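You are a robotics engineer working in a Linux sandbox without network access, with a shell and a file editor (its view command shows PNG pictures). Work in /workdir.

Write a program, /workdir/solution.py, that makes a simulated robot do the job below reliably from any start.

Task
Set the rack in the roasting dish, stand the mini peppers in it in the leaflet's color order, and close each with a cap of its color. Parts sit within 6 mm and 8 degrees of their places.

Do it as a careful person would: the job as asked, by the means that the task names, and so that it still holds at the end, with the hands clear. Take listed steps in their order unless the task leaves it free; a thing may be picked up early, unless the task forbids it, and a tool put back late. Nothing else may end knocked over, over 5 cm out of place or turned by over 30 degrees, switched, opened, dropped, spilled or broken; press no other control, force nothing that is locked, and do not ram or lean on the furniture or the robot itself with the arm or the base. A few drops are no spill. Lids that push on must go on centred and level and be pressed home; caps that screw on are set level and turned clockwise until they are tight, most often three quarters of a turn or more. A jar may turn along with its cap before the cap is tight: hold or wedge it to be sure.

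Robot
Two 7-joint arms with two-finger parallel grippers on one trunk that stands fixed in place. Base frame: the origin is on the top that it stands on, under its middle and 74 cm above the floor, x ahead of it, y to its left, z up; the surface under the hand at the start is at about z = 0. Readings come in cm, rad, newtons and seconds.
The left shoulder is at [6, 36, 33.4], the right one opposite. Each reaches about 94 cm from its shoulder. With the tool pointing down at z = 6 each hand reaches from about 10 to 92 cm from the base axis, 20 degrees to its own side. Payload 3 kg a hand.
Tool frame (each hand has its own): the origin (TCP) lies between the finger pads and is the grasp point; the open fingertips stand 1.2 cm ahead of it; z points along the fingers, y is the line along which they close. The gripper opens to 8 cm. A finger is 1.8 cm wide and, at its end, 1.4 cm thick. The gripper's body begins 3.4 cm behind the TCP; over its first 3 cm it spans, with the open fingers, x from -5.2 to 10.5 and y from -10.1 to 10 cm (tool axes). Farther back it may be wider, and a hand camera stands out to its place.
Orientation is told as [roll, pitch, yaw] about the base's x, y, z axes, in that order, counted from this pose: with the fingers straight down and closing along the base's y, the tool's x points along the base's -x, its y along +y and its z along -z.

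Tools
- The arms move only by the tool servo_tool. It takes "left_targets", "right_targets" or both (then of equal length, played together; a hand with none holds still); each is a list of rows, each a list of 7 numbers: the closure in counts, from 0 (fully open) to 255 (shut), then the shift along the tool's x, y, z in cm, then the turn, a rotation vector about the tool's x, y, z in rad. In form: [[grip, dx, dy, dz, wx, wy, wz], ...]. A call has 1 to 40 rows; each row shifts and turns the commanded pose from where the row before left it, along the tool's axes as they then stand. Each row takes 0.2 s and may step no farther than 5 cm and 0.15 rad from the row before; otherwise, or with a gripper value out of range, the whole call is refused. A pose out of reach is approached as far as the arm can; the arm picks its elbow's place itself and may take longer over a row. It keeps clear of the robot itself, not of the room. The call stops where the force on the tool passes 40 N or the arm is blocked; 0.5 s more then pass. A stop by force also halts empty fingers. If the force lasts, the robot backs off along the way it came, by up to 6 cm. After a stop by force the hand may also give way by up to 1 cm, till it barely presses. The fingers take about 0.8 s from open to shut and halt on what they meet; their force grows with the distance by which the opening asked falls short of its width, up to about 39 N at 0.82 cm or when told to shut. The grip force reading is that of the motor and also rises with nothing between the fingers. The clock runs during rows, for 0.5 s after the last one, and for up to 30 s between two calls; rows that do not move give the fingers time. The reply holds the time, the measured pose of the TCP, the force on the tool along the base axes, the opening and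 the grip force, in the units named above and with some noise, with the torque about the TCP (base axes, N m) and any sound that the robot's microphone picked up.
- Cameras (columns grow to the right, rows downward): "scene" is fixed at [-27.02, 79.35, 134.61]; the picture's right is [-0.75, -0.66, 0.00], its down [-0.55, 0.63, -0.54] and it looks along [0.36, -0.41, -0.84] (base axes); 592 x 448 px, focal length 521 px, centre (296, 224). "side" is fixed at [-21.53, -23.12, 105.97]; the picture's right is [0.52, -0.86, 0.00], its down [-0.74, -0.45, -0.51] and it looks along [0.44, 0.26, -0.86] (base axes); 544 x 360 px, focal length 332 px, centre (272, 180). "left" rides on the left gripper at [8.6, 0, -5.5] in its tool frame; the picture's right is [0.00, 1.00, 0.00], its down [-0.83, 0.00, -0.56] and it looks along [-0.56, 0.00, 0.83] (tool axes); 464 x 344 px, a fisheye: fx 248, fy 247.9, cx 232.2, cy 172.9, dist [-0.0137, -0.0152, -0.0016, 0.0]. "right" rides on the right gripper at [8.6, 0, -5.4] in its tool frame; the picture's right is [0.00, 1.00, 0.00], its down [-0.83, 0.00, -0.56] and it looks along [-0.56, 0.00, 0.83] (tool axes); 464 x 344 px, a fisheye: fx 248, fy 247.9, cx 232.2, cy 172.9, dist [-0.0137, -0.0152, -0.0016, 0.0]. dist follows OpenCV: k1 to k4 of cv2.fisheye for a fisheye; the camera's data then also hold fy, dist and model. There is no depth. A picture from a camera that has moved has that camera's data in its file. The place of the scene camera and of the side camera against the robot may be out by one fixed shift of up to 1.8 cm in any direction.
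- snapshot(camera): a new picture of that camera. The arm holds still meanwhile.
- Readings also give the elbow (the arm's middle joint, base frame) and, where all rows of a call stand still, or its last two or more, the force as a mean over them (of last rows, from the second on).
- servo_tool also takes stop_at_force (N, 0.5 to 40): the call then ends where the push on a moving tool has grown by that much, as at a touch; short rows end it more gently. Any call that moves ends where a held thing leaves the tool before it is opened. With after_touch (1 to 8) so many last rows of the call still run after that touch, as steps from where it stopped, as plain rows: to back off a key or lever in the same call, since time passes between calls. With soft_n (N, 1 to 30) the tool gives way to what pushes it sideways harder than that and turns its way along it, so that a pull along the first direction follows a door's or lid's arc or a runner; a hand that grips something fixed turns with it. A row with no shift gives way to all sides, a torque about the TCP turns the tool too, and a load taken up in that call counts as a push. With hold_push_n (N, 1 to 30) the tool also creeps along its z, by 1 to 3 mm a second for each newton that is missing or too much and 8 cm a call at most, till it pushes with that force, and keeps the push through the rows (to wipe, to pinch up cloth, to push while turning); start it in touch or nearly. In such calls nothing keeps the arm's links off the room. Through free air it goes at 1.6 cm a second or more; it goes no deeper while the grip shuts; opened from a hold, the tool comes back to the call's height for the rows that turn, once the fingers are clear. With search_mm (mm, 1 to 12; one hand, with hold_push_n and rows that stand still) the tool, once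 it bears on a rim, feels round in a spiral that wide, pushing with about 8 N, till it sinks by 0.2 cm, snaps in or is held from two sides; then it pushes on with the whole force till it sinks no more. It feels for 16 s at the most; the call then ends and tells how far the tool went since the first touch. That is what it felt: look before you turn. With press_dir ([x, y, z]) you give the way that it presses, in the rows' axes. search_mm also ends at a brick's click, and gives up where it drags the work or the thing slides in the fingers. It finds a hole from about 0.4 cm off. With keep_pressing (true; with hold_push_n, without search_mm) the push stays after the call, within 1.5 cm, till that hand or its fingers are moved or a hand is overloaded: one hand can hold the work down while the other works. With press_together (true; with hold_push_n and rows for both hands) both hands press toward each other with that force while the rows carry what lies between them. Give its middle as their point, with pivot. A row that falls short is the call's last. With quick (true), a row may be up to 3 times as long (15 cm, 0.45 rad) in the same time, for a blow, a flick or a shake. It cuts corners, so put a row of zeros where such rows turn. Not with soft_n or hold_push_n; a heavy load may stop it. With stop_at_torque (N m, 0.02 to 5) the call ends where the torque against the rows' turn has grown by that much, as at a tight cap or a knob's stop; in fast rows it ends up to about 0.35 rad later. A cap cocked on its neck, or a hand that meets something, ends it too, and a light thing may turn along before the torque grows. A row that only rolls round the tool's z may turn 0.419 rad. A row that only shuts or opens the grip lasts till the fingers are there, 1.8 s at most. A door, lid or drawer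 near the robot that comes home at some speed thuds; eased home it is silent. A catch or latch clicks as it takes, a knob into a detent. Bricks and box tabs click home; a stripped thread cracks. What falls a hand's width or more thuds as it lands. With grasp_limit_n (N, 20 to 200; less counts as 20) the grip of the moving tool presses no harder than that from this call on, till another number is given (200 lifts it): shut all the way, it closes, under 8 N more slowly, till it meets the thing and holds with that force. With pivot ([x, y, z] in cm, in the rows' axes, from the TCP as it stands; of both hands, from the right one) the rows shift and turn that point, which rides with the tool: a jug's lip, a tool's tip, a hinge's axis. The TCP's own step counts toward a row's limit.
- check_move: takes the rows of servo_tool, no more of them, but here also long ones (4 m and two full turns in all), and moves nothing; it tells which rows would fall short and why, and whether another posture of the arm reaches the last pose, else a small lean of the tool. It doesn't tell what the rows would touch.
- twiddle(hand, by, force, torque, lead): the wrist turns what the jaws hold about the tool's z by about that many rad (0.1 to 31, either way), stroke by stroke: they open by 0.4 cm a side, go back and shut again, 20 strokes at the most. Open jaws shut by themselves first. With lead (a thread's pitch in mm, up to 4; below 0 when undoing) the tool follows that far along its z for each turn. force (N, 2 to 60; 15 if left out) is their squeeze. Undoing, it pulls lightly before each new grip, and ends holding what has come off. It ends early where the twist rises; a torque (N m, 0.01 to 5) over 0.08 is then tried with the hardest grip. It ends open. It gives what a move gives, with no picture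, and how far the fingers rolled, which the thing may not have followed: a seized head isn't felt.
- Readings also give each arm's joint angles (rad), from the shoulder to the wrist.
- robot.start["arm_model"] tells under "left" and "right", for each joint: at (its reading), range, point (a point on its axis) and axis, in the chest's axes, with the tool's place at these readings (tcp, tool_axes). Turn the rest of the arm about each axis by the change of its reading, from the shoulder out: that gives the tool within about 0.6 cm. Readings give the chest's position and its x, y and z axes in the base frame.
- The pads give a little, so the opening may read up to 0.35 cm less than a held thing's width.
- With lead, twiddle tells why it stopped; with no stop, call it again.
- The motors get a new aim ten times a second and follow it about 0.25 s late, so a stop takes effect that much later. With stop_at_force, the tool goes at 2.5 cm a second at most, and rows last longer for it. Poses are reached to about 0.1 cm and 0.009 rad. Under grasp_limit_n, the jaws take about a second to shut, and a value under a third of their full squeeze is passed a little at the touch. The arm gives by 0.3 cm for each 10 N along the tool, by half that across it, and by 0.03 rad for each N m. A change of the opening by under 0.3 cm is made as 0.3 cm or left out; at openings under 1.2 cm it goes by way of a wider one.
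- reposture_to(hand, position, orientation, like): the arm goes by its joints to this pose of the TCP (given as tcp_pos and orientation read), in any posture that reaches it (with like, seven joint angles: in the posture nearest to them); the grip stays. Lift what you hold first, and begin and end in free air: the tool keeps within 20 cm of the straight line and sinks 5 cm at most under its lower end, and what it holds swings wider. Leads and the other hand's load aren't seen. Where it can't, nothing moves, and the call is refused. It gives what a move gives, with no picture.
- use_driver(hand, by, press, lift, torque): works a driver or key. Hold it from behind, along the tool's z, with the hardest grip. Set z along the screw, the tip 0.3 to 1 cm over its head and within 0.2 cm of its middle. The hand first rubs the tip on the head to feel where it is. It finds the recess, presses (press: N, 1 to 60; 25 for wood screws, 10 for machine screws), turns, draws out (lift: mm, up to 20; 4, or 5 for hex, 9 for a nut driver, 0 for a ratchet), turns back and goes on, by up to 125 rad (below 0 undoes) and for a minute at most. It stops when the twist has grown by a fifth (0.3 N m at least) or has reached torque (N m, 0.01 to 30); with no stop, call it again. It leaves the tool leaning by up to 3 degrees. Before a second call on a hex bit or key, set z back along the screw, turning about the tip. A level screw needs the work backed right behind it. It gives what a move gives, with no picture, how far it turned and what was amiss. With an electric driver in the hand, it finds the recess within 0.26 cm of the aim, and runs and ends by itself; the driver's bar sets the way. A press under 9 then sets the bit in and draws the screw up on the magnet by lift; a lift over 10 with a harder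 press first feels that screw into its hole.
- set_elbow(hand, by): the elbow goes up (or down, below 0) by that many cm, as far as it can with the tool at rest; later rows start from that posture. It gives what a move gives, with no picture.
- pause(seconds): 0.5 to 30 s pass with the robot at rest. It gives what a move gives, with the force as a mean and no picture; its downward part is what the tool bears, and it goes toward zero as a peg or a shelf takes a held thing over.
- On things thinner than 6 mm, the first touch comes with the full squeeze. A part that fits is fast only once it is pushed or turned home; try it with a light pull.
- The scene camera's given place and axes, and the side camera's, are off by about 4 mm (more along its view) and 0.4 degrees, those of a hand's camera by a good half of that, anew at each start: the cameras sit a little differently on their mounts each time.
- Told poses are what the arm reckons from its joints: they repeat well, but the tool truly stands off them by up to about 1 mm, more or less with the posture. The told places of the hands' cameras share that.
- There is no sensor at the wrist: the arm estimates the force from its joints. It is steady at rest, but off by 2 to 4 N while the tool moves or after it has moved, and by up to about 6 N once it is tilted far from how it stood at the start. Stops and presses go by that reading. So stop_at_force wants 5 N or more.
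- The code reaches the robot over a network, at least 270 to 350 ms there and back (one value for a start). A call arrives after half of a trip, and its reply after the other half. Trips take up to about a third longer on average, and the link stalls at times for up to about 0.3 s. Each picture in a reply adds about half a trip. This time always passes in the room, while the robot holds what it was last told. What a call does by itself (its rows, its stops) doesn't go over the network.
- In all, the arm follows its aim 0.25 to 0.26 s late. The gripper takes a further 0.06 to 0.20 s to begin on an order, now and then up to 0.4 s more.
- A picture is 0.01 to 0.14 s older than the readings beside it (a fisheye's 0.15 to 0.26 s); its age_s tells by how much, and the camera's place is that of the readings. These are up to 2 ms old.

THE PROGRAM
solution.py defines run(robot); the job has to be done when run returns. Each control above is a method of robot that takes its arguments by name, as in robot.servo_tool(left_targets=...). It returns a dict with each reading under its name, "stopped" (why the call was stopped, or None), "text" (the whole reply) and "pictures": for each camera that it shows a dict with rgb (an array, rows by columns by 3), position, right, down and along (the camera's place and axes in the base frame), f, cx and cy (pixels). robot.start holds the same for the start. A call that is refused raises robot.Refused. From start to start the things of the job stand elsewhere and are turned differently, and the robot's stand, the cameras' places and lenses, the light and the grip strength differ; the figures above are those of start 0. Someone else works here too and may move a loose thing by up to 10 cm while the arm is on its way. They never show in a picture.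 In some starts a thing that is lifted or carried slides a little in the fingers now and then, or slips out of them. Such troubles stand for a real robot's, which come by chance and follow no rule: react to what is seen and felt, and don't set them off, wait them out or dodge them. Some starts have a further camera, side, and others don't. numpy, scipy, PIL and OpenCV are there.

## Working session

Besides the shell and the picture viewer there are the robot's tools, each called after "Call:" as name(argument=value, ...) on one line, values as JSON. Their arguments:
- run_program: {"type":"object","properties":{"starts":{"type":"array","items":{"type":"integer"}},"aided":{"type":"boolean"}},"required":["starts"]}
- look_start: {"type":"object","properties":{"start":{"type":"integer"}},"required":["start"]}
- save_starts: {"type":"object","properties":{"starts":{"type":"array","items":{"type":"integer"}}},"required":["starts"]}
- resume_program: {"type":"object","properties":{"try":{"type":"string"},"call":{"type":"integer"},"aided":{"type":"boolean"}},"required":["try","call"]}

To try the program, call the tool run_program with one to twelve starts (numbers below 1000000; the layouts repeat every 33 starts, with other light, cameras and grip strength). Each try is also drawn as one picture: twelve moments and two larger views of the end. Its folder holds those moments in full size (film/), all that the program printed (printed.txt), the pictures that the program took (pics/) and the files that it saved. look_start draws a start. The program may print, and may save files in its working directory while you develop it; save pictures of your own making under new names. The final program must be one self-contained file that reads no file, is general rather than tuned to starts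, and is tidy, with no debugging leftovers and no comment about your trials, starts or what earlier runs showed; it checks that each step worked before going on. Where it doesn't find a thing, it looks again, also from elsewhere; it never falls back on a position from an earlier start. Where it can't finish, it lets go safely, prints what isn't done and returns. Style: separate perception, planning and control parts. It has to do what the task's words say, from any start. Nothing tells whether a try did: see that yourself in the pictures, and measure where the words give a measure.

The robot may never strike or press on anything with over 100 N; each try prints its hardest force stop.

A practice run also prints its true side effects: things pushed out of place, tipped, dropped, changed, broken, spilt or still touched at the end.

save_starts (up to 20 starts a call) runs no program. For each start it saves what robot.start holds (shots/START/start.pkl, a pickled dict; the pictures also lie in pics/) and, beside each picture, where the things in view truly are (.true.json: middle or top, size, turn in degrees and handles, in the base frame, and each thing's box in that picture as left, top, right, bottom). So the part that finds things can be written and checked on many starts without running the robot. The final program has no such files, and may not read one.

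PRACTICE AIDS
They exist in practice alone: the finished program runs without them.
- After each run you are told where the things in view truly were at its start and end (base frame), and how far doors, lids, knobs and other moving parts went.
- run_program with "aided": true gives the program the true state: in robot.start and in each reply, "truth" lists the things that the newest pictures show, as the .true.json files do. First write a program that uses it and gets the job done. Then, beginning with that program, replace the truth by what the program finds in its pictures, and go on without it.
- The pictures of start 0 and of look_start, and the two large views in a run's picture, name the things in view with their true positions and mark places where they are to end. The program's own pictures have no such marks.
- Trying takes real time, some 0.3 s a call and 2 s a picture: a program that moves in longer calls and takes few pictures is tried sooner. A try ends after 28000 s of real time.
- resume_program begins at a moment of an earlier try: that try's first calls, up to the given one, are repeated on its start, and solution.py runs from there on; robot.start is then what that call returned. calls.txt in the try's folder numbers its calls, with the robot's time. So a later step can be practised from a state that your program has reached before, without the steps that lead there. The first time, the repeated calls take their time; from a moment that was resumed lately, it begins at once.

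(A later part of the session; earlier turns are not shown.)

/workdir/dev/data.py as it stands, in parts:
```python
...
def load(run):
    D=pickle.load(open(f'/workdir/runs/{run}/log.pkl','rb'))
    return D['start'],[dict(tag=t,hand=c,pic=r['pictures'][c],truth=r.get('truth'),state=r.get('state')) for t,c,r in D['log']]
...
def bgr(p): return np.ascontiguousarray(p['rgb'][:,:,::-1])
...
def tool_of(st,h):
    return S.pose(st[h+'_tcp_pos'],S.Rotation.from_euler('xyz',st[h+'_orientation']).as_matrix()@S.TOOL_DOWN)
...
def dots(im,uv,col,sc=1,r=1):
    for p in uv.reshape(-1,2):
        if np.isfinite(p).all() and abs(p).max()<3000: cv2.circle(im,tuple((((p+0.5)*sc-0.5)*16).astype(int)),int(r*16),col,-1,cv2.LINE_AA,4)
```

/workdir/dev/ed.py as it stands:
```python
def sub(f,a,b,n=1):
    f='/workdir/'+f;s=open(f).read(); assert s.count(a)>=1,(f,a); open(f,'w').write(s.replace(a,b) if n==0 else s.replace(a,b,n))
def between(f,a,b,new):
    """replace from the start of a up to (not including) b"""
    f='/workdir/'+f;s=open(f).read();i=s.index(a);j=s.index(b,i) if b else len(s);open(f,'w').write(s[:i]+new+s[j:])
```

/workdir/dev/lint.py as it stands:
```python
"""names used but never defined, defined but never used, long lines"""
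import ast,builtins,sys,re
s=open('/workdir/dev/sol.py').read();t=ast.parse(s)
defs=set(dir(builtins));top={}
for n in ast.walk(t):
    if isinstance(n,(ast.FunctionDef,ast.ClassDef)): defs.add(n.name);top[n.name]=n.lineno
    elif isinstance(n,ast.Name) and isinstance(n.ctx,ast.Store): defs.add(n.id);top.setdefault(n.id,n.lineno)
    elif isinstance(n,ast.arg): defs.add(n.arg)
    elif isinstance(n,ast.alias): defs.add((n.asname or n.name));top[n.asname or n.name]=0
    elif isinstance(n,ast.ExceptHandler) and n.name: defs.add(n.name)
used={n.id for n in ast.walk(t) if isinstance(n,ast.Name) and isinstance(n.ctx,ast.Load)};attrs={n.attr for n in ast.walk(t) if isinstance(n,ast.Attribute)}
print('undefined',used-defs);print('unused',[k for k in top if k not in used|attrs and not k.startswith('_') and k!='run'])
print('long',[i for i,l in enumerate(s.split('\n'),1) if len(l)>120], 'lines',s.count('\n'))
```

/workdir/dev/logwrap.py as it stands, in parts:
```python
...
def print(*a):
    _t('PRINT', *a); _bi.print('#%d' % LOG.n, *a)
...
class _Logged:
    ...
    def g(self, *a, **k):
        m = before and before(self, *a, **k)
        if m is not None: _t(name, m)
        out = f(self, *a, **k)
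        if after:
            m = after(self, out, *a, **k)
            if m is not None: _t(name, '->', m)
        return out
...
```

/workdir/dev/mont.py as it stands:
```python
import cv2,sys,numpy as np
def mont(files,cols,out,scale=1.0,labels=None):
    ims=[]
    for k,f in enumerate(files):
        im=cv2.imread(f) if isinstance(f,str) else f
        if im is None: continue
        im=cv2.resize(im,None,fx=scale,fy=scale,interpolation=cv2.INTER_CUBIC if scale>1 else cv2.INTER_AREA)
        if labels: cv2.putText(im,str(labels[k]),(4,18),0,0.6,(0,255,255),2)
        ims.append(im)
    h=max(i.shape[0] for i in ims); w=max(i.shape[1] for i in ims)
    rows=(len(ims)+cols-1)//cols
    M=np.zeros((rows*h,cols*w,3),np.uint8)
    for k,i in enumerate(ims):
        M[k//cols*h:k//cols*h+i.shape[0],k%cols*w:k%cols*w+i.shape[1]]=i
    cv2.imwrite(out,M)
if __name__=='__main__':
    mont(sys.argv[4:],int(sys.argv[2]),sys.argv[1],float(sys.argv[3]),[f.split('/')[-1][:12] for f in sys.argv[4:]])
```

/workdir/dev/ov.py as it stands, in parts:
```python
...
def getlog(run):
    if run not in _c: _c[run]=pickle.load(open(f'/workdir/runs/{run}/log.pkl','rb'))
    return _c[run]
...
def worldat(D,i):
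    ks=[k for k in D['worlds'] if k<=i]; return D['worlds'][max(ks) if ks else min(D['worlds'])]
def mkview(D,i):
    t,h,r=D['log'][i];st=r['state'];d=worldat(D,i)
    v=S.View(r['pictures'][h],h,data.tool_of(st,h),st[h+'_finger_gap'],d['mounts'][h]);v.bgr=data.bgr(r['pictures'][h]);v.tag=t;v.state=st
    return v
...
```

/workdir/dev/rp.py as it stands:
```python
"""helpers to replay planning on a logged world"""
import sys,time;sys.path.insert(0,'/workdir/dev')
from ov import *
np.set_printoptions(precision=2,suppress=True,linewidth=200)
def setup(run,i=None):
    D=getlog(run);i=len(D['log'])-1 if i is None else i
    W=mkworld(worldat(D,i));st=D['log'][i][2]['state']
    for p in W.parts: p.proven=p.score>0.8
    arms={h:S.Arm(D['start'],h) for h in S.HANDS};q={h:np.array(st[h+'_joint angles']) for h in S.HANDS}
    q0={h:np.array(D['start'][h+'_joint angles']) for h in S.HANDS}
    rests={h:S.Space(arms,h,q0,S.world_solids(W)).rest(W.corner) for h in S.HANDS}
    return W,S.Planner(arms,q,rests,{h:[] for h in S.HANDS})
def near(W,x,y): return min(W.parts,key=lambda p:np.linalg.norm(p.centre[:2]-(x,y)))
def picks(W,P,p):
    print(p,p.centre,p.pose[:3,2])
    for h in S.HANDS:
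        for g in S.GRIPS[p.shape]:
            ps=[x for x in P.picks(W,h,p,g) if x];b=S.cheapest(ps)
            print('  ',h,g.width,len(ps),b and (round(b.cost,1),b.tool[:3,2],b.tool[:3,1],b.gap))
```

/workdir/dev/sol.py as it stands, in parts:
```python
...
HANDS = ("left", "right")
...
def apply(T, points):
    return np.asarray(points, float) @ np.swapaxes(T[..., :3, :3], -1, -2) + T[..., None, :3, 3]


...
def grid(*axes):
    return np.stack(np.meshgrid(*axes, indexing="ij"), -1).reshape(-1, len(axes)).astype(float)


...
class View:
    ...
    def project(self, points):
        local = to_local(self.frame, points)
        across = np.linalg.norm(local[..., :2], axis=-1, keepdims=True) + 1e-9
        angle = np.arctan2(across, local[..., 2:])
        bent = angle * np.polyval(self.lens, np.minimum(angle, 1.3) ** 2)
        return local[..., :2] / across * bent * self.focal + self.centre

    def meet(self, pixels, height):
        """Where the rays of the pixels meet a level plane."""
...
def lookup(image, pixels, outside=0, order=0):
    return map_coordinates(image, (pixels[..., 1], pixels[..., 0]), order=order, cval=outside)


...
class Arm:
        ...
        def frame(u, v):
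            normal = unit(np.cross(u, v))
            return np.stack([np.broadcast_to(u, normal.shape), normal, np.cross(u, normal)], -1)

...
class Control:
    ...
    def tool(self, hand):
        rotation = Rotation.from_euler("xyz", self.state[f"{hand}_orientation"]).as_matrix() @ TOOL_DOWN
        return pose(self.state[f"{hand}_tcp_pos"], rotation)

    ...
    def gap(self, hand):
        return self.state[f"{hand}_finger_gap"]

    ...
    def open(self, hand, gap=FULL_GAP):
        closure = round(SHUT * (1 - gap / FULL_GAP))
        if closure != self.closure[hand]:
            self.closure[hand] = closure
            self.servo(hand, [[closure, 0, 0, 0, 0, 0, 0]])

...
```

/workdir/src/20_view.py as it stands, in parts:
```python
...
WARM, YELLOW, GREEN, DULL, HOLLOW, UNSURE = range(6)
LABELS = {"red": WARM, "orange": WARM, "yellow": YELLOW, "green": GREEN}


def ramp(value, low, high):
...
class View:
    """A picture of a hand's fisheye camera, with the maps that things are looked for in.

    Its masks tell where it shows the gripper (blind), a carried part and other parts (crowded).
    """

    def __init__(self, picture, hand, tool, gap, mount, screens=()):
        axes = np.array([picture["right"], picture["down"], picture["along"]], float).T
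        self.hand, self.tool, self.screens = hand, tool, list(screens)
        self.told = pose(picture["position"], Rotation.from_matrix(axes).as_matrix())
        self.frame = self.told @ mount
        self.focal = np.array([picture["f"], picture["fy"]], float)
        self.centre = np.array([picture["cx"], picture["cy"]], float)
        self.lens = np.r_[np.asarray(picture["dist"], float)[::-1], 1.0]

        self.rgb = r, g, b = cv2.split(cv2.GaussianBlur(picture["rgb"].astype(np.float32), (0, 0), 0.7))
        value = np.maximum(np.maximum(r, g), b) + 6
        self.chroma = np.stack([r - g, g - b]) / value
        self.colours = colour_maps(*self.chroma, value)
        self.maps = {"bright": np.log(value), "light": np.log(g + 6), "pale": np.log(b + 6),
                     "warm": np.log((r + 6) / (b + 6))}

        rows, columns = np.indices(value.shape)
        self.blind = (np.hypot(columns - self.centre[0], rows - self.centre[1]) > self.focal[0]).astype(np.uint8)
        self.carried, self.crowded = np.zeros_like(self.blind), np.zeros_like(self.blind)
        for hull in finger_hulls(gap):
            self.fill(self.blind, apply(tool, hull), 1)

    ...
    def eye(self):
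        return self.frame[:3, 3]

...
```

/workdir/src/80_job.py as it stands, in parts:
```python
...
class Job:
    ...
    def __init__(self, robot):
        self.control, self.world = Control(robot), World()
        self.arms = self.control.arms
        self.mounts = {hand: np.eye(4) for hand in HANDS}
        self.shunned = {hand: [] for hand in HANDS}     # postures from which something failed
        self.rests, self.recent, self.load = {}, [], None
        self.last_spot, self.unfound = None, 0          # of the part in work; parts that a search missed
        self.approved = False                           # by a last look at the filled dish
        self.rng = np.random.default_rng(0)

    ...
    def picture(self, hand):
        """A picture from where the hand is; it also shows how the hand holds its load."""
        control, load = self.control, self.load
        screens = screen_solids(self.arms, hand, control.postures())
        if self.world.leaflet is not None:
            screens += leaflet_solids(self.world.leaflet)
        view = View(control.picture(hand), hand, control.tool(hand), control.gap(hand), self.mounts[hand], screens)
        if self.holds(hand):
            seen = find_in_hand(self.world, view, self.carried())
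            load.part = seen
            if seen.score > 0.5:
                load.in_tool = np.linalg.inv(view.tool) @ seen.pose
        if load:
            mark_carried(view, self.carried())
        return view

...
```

View /workdir/view/a.png

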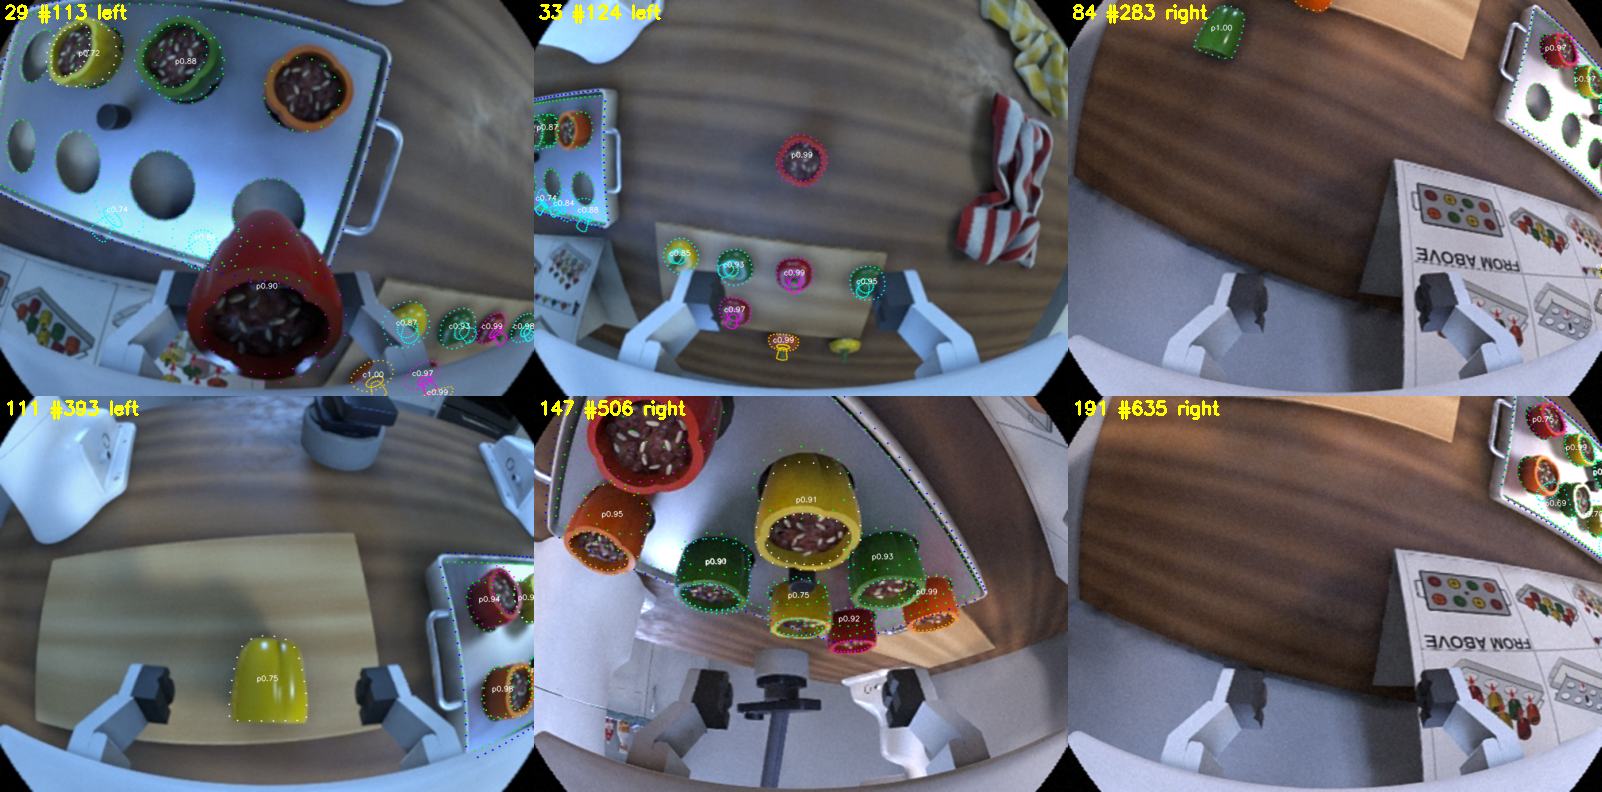

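```bash
cd /workdir/dev; cat > wb.py <<'EOF'
from rp import *
import glob,pickle,data
def white(rgb):
    p=rgb[326:342,150:315].reshape(-1,3).astype(float)
    m=np.median(p,0);return np.log(m[[0,2]]/m[1]),m[1]
if __name__=='__main__':
  seen={}
  for f in sorted(glob.glob('/workdir/runs/*/log.pkl')):
    run=f.split('/')[-2]
    if int(run[:3])>=12: seen[int(run.split('start')[1])]=run
  out={}
  for n,run in sorted(seen.items()):
    D=pickle.load(open(f'/workdir/runs/{run}/log.pkl','rb'))
    for h in S.HANDS:
        w=np.array([np.r_[white(r['pictures'][h]['rgb'])] for t,k,r in D['log'] if k==h])
        out[n,h]=(run,w)
  pickle.dump(out,open('/tmp/wb.pkl','wb'))
  M=np.array([np.median(w,0) for r,w in out.values()]);Sd=np.array([w.std(0) for r,w in out.values()])
  print(len(M),'mean',M.mean(0),'sd',M.std(0),'within',np.median(Sd,0),Sd.max(0),'min',M.min(0),'max',M.max(0))
  keys=list(out);d=np.linalg.norm(M[:,:2]-M[:,:2].mean(0),axis=1)
  for i in np.argsort(-d)[:10]: print(keys[i],M[i],Sd[i])
  print(np.corrcoef(M[0::2,:2].T,M[1::2,:2].T).round(2))
EOF
OMP_NUM_THREADS=1 python3 wb.py; cat data.py | head -50; sed -n 1,40p evalparts.py
```

```text
150 mean [ 0.05  0.06 90.1 ] sd [ 0.05  0.05 15.62] within [ 0.11  0.12 27.95] [ 0.18  0.19 50.42] min [-0.23 -0.05 59.  ] max [  0.19   0.2  134.  ]
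(218, 'left') [ -0.23   0.2  134.  ] [ 0.09  0.1  29.45]
(39, 'right') [ 0.19 -0.05 78.  ] [ 0.14  0.16 26.96]
(85, 'right') [ 0.19 -0.01 88.75] [ 0.11  0.13 40.7 ]
(16, 'left') [ 0.19  0.01 90.5 ] [ 0.13  0.14 30.15]
(23, 'right') [ 0.14 -0.05 71.  ] [ 0.11  0.17 23.4 ]
(21, 'right') [-0.07  0.14 87.  ] [ 0.11  0.13 33.22]
(200, 'right') [ 0.17 -0.02 59.  ] [ 0.17  0.13 27.61]
(208, 'left') [  0.14  -0.05 109.  ] [ 0.13  0.13 33.99]
(93, 'right') [ 0.17  0.02 67.  ] [ 0.11  0.16 31.11]
(45, 'right') [ -0.03   0.16 125.  ] [ 0.03  0.03 25.86]
[[ 1.   -0.71 -0.   -0.1 ]
 [-0.71  1.    0.14  0.21]
 [-0.    0.14  1.   -0.76]
 [-0.1   0.21 -0.76  1.  ]]
import sys,pickle,glob,json,numpy as np,cv2
sys.path.insert(0,'/workdir/dev')
from mont import mont
RUNS=['007_start4','007_start17']+['008_start%d'%i for i in (0,1,9,12,19,23,28,31)]
def load(run):
    D=pickle.load(open(f'/workdir/runs/{run}/log.pkl','rb'))
    return D['start'],[dict(tag=t,hand=c,pic=r['pictures'][c],truth=r.get('truth'),state=r.get('state')) for t,c,r in D['log']]
def truth(run):
    i=int(run.split('start')[1])%33;th={}
    for f in glob.glob(f'/workdir/shots/{i}/pics/*.true.json'):
        for t in json.load(open(f))['things']: th[(t['name'],tuple(t['centre']))]=t
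    return list(th.values())
def bgr(p): return np.ascontiguousarray(p['rgb'][:,:,::-1])
import sol as S
def tool_of(st,h):
    return S.pose(st[h+'_tcp_pos'],S.Rotation.from_euler('xyz',st[h+'_orientation']).as_matrix()@S.TOOL_DOWN)
def views(run,mounts=None):
    s,L=load(run);V=[]
    for l in L:
        h=l['hand'];v=S.View(l['pic'],h,tool_of(l['state'],h),l['state'][h+'_finger_gap'],np.eye(4) if mounts is None else mounts[h])
        v.bgr=bgr(l['pic']);v.truth=l['truth'];v.tool=tool_of(l['state'],h);v.tag=l['tag'];V.append(v)
    return V
def tpose(run,name,z=0):
    t=[t for t in truth(run) if name in t['name']][0];return S.flat_pose(*t['centre'][:2],np.radians(t['yaw']),z)
def bright(im): return cv2.convertScaleAbs(im,alpha=min(2.2,235/np.percentile(im,98)))
def dots(im,uv,col,sc=1,r=1):
    for p in uv.reshape(-1,2):
        if np.isfinite(p).all() and abs(p).max()<3000: cv2.circle(im,tuple((((p+0.5)*sc-0.5)*16).astype(int)),int(r*16),col,-1,cv2.LINE_AA,4)
import sys,time;sys.path.insert(0,'/workdir/dev')
from data import *
np.set_printoptions(precision=1,suppress=True,linewidth=200)
def tcentre(p): return p.pose[:3,3]+p.pose[:3,2]*(2.8 if p.shape is S.PEPPER else 1.95)
def draw(W,v,parts,sc=1):
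    im=bright(v.bgr)
    if sc!=1: im=cv2.resize(im,None,fx=sc,fy=sc,interpolation=cv2.INTER_CUBIC)
    for p in parts:
        if S.dot(S.unit(p.centre-v.eye),v.frame[:3,2])<0.3: continue
        for pts,l in S.pieces(W,p,v.eye):
            h=cv2.convexHull((((v.project(pts)+0.5)*sc-0.5)*16).astype(np.int32));cv2.polylines(im,[h],True,(255,255,255) if p.shape is S.PEPPER else (255,255,0),1,cv2.LINE_AA,4)
        u=v.project(p.centre)*sc;cv2.putText(im,'%s%d'%(p.colour[0],p.score*100),(int(u[0])+10,int(u[1])-10),0,0.4,(0,255,255),1)
    return im
def compare(parts,T):
    out=[];used=set();E=[]
    for t in T:
        n=t['name'].split()
        if n[0] not in S.COLOURS: continue
        sh=S.PEPPER if n[1]=='mini' else S.CAP
        c=[p for p in parts if np.linalg.norm(tcentre(p)-t['centre'])<3]
        if not c: out.append('MISS %s %s'%(t['name'],t['centre']));continue
        p=min(c,key=lambda p:np.linalg.norm(tcentre(p)-t['centre']));used.add(p);e=tcentre(p)-t['centre'];dt=np.degrees(S.tilt_of(p.pose))-t['tilt']
        if p.shape is not sh or p.colour!=n[0]: out.append('WRONG %s as %s %s'%(t['name'],p,t['centre']));continue
        E.append((sh is S.CAP,*e,dt,p.score,t['tilt'],(np.degrees(S.yaw_of(p.pose))-t['yaw']+45)%90-45))
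        if np.linalg.norm(e)>0.7 or abs(dt)>10: out.append('OFF %s %s e=%s dt=%.0f(%d) n%d'%(p,t['centre'],e,dt,t['tilt'],len(p.views)))
    ex=[p for p in parts if p not in used];tw=[round(p.score*100) for p in ex if p.centre[1]>84 or (p.centre[1]>72 and p.centre[0]<37)];ex=['%s %s %.2f'%(p,p.centre,p.score) for p in ex if not(p.centre[1]>84 or (p.centre[1]>72 and p.centre[0]<37))]
    if len(ex)!=2: out.append('EXTRA '+'; '.join(ex))
    if tw: out.append('towel %s'%tw)
    return out,E
def job(r):
    M=pickle.load(open('/tmp/mounts.pkl','rb'));WW=pickle.load(open('/tmp/worlds.pkl','rb'))
    V=views(r,dict(left=M[r],right=M.get(r+'r',np.eye(4))));W=S.World(**WW[r]);t=time.time();txt=[];ims=[]
    for k,v in enumerate(V):
        S.update_parts(W,v,V[max(0,k-4):k]);ims.append(draw(W,v,W.parts))
        if k in (2,13) and len(sys.argv)>1 or k==13:
            out,E=compare(W.parts,truth(r));txt.append('%s @%d %.0fs %s'%(r[4:],k,time.time()-t,' | '.join(out)))
    mont(ims,4,'/workdir/view/p_%s.png'%r,1)
    return '\n'.join(txt),E,[(p.shape.name,p.colour,p.pose) for p in W.parts]
if __name__=='__main__':
    from multiprocessing import Pool
```

```bash
cd /workdir/dev; cat > q.py <<'EOF'
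from wb import *
from mont import mont
ims=[];lab=[]
for run,h in (('029_start218','left'),('029_start218','right'),('027_start39','right'),('028_start205','left')):
    D=getlog(run);L=[(i,r) for i,(t,k,r) in enumerate(D['log']) if k==h]
    for j in (0,2,len(L)//3,len(L)//2,2*len(L)//3):
        i,r=L[j];rgb=r['pictures'][h]['rgb'];w,g=white(rgb);m=rgb.reshape(-1,3).mean(0)
        ims.append(np.ascontiguousarray(rgb[:,:,::-1]));lab.append('%s %d %s m%s'%(run[9:],i,np.round(w,2),np.round(np.log(m[[0,2]]/m[1]),2)))
mont(ims,5,'/workdir/view/a.png',0.68,lab)
EOF
OMP_NUM_THREADS=1 python3 q.py
```

```text
(no output)
```

View /workdir/view/a.png

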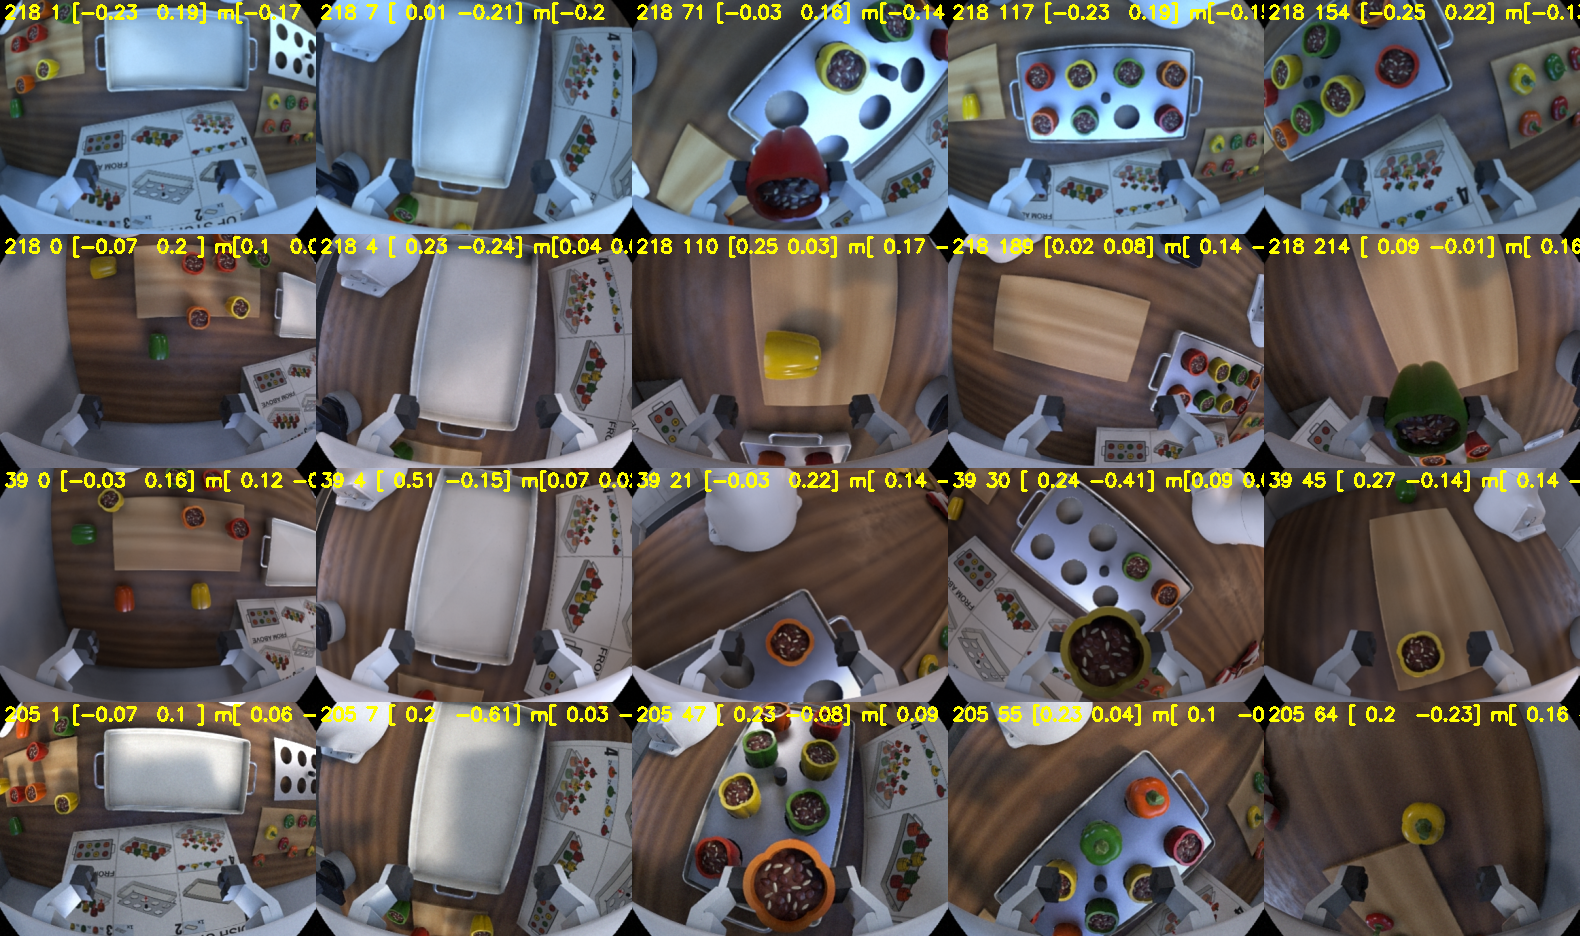

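```bash
cd /workdir/dev; cat > wb.py <<'EOF'
from rp import *
import glob,pickle,data
def ratio(p): m=np.median(np.log(p[:,[0,2]]+1.)-np.log(p[:,1:2]+1.),0);return m
def dishwhite(v,rgb,dish):
    pts=S.apply(dish,S.grid(np.arange(-14,14.1,1),np.arange(-7,7.1,1),[0.4]));px=v.project(pts)
    ok=S.lookup(v.blind,px,1)==0
    p=np.stack([S.lookup(c,px[ok]) for c in v.rgb],1);q=p[p.max(1)<240]
    return np.r_[ratio(q),np.median(p[:,1]),len(q)/len(p)] if len(q)>20 else None
if __name__=='__main__':
  seen={}
  for f in sorted(glob.glob('/workdir/runs/*/log.pkl')):
    run=f.split('/')[-2]
    if int(run[:3])>=13: seen[int(run.split('start')[1])]=run
  out={}
  for n,run in sorted(seen.items()):
    D=pickle.load(open(f'/workdir/runs/{run}/log.pkl','rb'));d=worldat(D,0)
    for h in S.HANDS:
        w=[];g=[]
        for i,(t,k,r) in enumerate(D['log']):
            if k!=h: continue
            rgb=r['pictures'][h]['rgb']
            g.append(ratio(np.vstack([rgb[331:343,95:135].reshape(-1,3),rgb[331:343,330:370].reshape(-1,3)]).astype(float)))
            if 3<i<11:
                v=mkview(D,i)
                if np.linalg.norm(v.meet(v.centre,0)[:2]-d['dish'][:2,3])<9 and v.frame[2,2]<-0.9:
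                    x=dishwhite(v,rgb,d['dish']);w+=[x] if x is not None else []
        out[n,h]=(run,np.array(w),np.array(g))
  pickle.dump(out,open('/tmp/wb.pkl','wb'))
  print([(k,len(v[1])) for k,v in out.items() if len(v[1])<2])
  out={k:v for k,v in out.items() if len(v[1])}
  M=np.array([np.median(w,0) for r,w,g in out.values()]);Sd=np.array([w.std(0) for r,w,g in out.values()])
  G=np.array([np.median(g,0) for r,w,g in out.values()]);Gs=np.array([g.std(0) for r,w,g in out.values()])
  np.set_printoptions(precision=3)
  print(len(M),'dish mean',M.mean(0),'sd',M.std(0),'within',np.median(Sd,0),'min',M.min(0),'max',M.max(0))
  print('grip mean',G.mean(0),'sd',G.std(0),'within',np.median(Gs,0),'diff sd',(G-M[:,:2]).std(0))
  keys=list(out);d=np.linalg.norm(M[:,:2]-M[:,:2].mean(0),axis=1)
  for i in np.argsort(-d)[:10]: print(keys[i],M[i],G[i])
EOF
OMP_NUM_THREADS=1 python3 wb.py
```

```text
[((70, 'left'), 0)]
149 dish mean [  0.002   0.068 160.85    0.994] sd [ 0.037  0.038 19.832  0.034] within [0.001 0.001 4.859 0.   ] min [ -0.232  -0.021 120.891   0.706] max [  0.098   0.184 216.372   1.   ]
grip mean [-0.004  0.117] sd [0.041 0.043] within [0.042 0.039] diff sd [0.025 0.024]
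(218, 'left') [ -0.232   0.184 185.163   0.798] [-0.268  0.256]
(208, 'left') [  0.098  -0.021 175.622   1.   ] [0.107 0.018]
(204, 'right') [  0.071  -0.02  164.273   1.   ] [0.043 0.042]
(204, 'left') [  0.086  -0.004 133.78    1.   ] [0.095 0.006]
(22, 'left') [  0.051  -0.02  130.893   1.   ] [0.041 0.038]
(11, 'left') [ -0.07    0.137 192.659   0.892] [-0.057  0.183]
(19, 'left') [ -0.081   0.115 135.187   1.   ] [-0.038  0.126]
(214, 'left') [  0.047  -0.014 158.117   1.   ] [0.047 0.006]
(8, 'left') [  0.068   0.002 148.015   1.   ] [0.078 0.036]
(31, 'right') [  0.025  -0.014 185.675   1.   ] [0.006 0.087]
```

```bash
cd /workdir/dev; cat > q.py <<'EOF'
from wb import *
from mont import mont
O=pickle.load(open('/tmp/wb.pkl','rb'));O={k:v for k,v in O.items() if len(v[1])}
np.set_printoptions(precision=3)
M=np.array([np.median(w,0)[:2] for r,w,g in O.values()])
for n in (1,2,4,8,16,100):
    G=np.array([np.median(g[:n],0) for r,w,g in O.values()]);print(n,(G-M).mean(0),(G-M).std(0),np.abs(G-M-(G-M).mean(0)).max(0))
D=getlog('029_start218');ims=[]
for i in (0,1,29,110):
    v=mkview(D,i);im=cv2.resize(v.bgr,None,fx=2,fy=2)
    for x,c in ((0,(0,0,255)),(1.2,(0,255,0))):
        dots(im,v.project(S.apply(v.tool,S.grid([x],np.arange(-8,8.1,0.5),[-3.4]))),c,2,2)
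    ims.append(im[480:])
mont(ims,2,'/workdir/view/a.png',0.8)
EOF
OMP_NUM_THREADS=1 python3 q.py
```

```text
1 [-0.023  0.063] [0.024 0.025] [0.082 0.133]
2 [-0.011  0.052] [0.024 0.025] [0.09  0.103]
4 [-0.007  0.044] [0.022 0.024] [0.081 0.103]
8 [-0.007  0.048] [0.024 0.024] [0.081 0.089]
16 [-0.009  0.051] [0.024 0.025] [0.067 0.065]
100 [-0.005  0.049] [0.025 0.024] [0.066 0.062]
```

View /workdir/view/a.png

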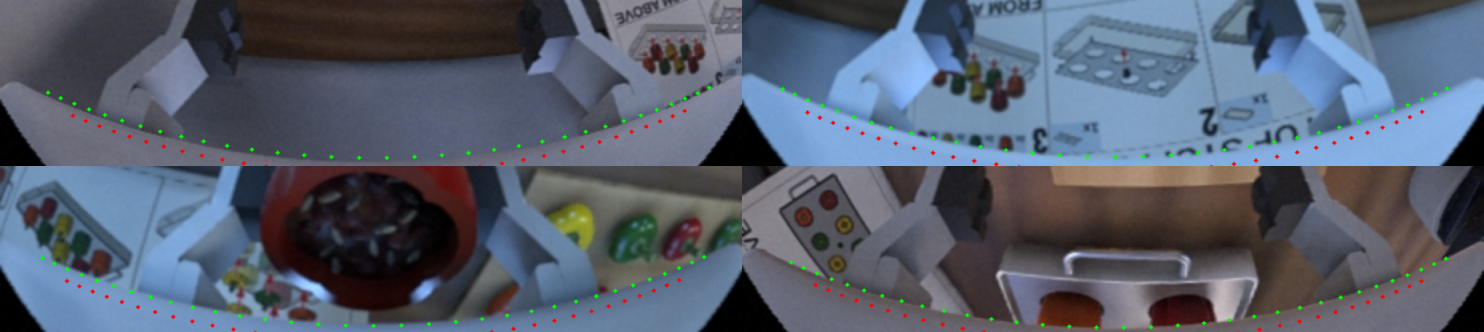

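```bash
cd /workdir; cat > dev/x.py <<'EOF'
from ed import *
f='src/20_view.py'
sub(f,'''LABELS = {"red": WARM, "orange": WARM, "yellow": YELLOW, "green": GREEN}
''','''LABELS = {"red": WARM, "orange": WARM, "yellow": YELLOW, "green": GREEN}
PALE_PATCH, PALE = grid((0.0, -0.4, -0.8), np.r_[-8:-5:0.25, 5:8:0.25], (-3.4,)), np.array([1.0, 1.0, 1.125])
''')
sub(f,'''    Its masks tell where it shows the gripper (blind), a carried part and other parts (crowded).
    """

    def __init__(self, picture, hand, tool, gap, mount, screens=()):''','''    Its masks tell where it shows the gripper (blind), a carried part and other parts (crowded).
    The camera's colour cast, as seen on the gripper's pale body now and before, is taken out.
    """

    def __init__(self, picture, hand, tool, gap, mount, screens=(), casts=()):''')
sub(f,'''        self.rgb = r, g, b = cv2.split(cv2.GaussianBlur(picture["rgb"].astype(np.float32), (0, 0), 0.7))
''','''        raw = cv2.split(cv2.GaussianBlur(picture["rgb"].astype(np.float32), (0, 0), 0.7))
        patch = np.array([lookup(channel, self.project(apply(tool, PALE_PATCH))) for channel in raw]) + 1
        patch = patch[:, (patch.min(0) > 15) & (patch.max(0) < 250)]
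        self.cast = np.median(patch / patch[1], 1) / PALE if patch.size else np.ones(3)
        cast = np.median([*casts, self.cast], 0).astype(np.float32)
        self.rgb = r, g, b = [np.minimum(channel / share, 255 / cast.max()) for channel, share in zip(raw, cast)]
''')
f='src/80_job.py'
sub(f,'''        self.shunned = {hand: [] for hand in HANDS} ''','''        self.casts = {hand: [] for hand in HANDS}       # the colour cast of each picture so far
        self.shunned = {hand: [] for hand in HANDS} ''')
sub(f,'''        view = View(control.picture(hand), hand, control.tool(hand), control.gap(hand), self.mounts[hand], screens)
''','''        view = View(control.picture(hand), hand, control.tool(hand), control.gap(hand), self.mounts[hand],
                    screens, self.casts[hand])
        self.casts[hand].append(view.cast)
''')
EOF
cd dev; python3 x.py; cd ..; python3 dev/build.py; python3 dev/lint.py; cd dev; python3 - <<'EOF'
from ed import *
sub('dev/ov.py',"""    v=S.View(r['pictures'][h],h,data.tool_of(st,h),st[h+'_finger_gap'],d['mounts'][h]);v.bgr=data.bgr(r['pictures'][h]);""",
"""    if 'casts' not in D: D['casts']={k:[S.View(q['pictures'][k],k,data.tool_of(q['state'],k),8,np.eye(4)).cast for t2,k2,q in D['log'][:30] if k2==k] for k in S.HANDS}
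    v=S.View(r['pictures'][h],h,data.tool_of(st,h),st[h+'_finger_gap'],d['mounts'][h],(),D['casts'][h]);v.bgr=np.dstack(v.rgb[::-1]).astype(np.uint8);""")
EOF
cat > q.py <<'EOF'
from wb import *
from mont import mont
ims=[]
for run,idx in (('029_start218',(29,33,111,117)),('028_start208',(1,12,40,60))):
    D=getlog(run)
    for i in idx:
        v=mkview(D,i);c=v.colours;lab=np.dstack([c[1]*0,c[2]+c[1],c[0]+c[1]]).clip(0,1)*255
        ims.append(np.vstack([v.bgr,lab.astype(np.uint8)]))
    print({h:np.median(c,0) for h,c in D['casts'].items()},v.rgb[0].dtype)
mont(ims,8,'/workdir/view/a.png',0.45)
EOF
OMP_NUM_THREADS=1 python3 q.py
```

```text
undefined set()
unused []
long [] lines 2524
{'left': array([0.77, 1.  , 1.14]), 'right': array([0.97, 1.  , 1.02])} float32
{'left': array([1.09, 1.  , 0.91]), 'right': array([1.  , 1.  , 0.96])} float32
```

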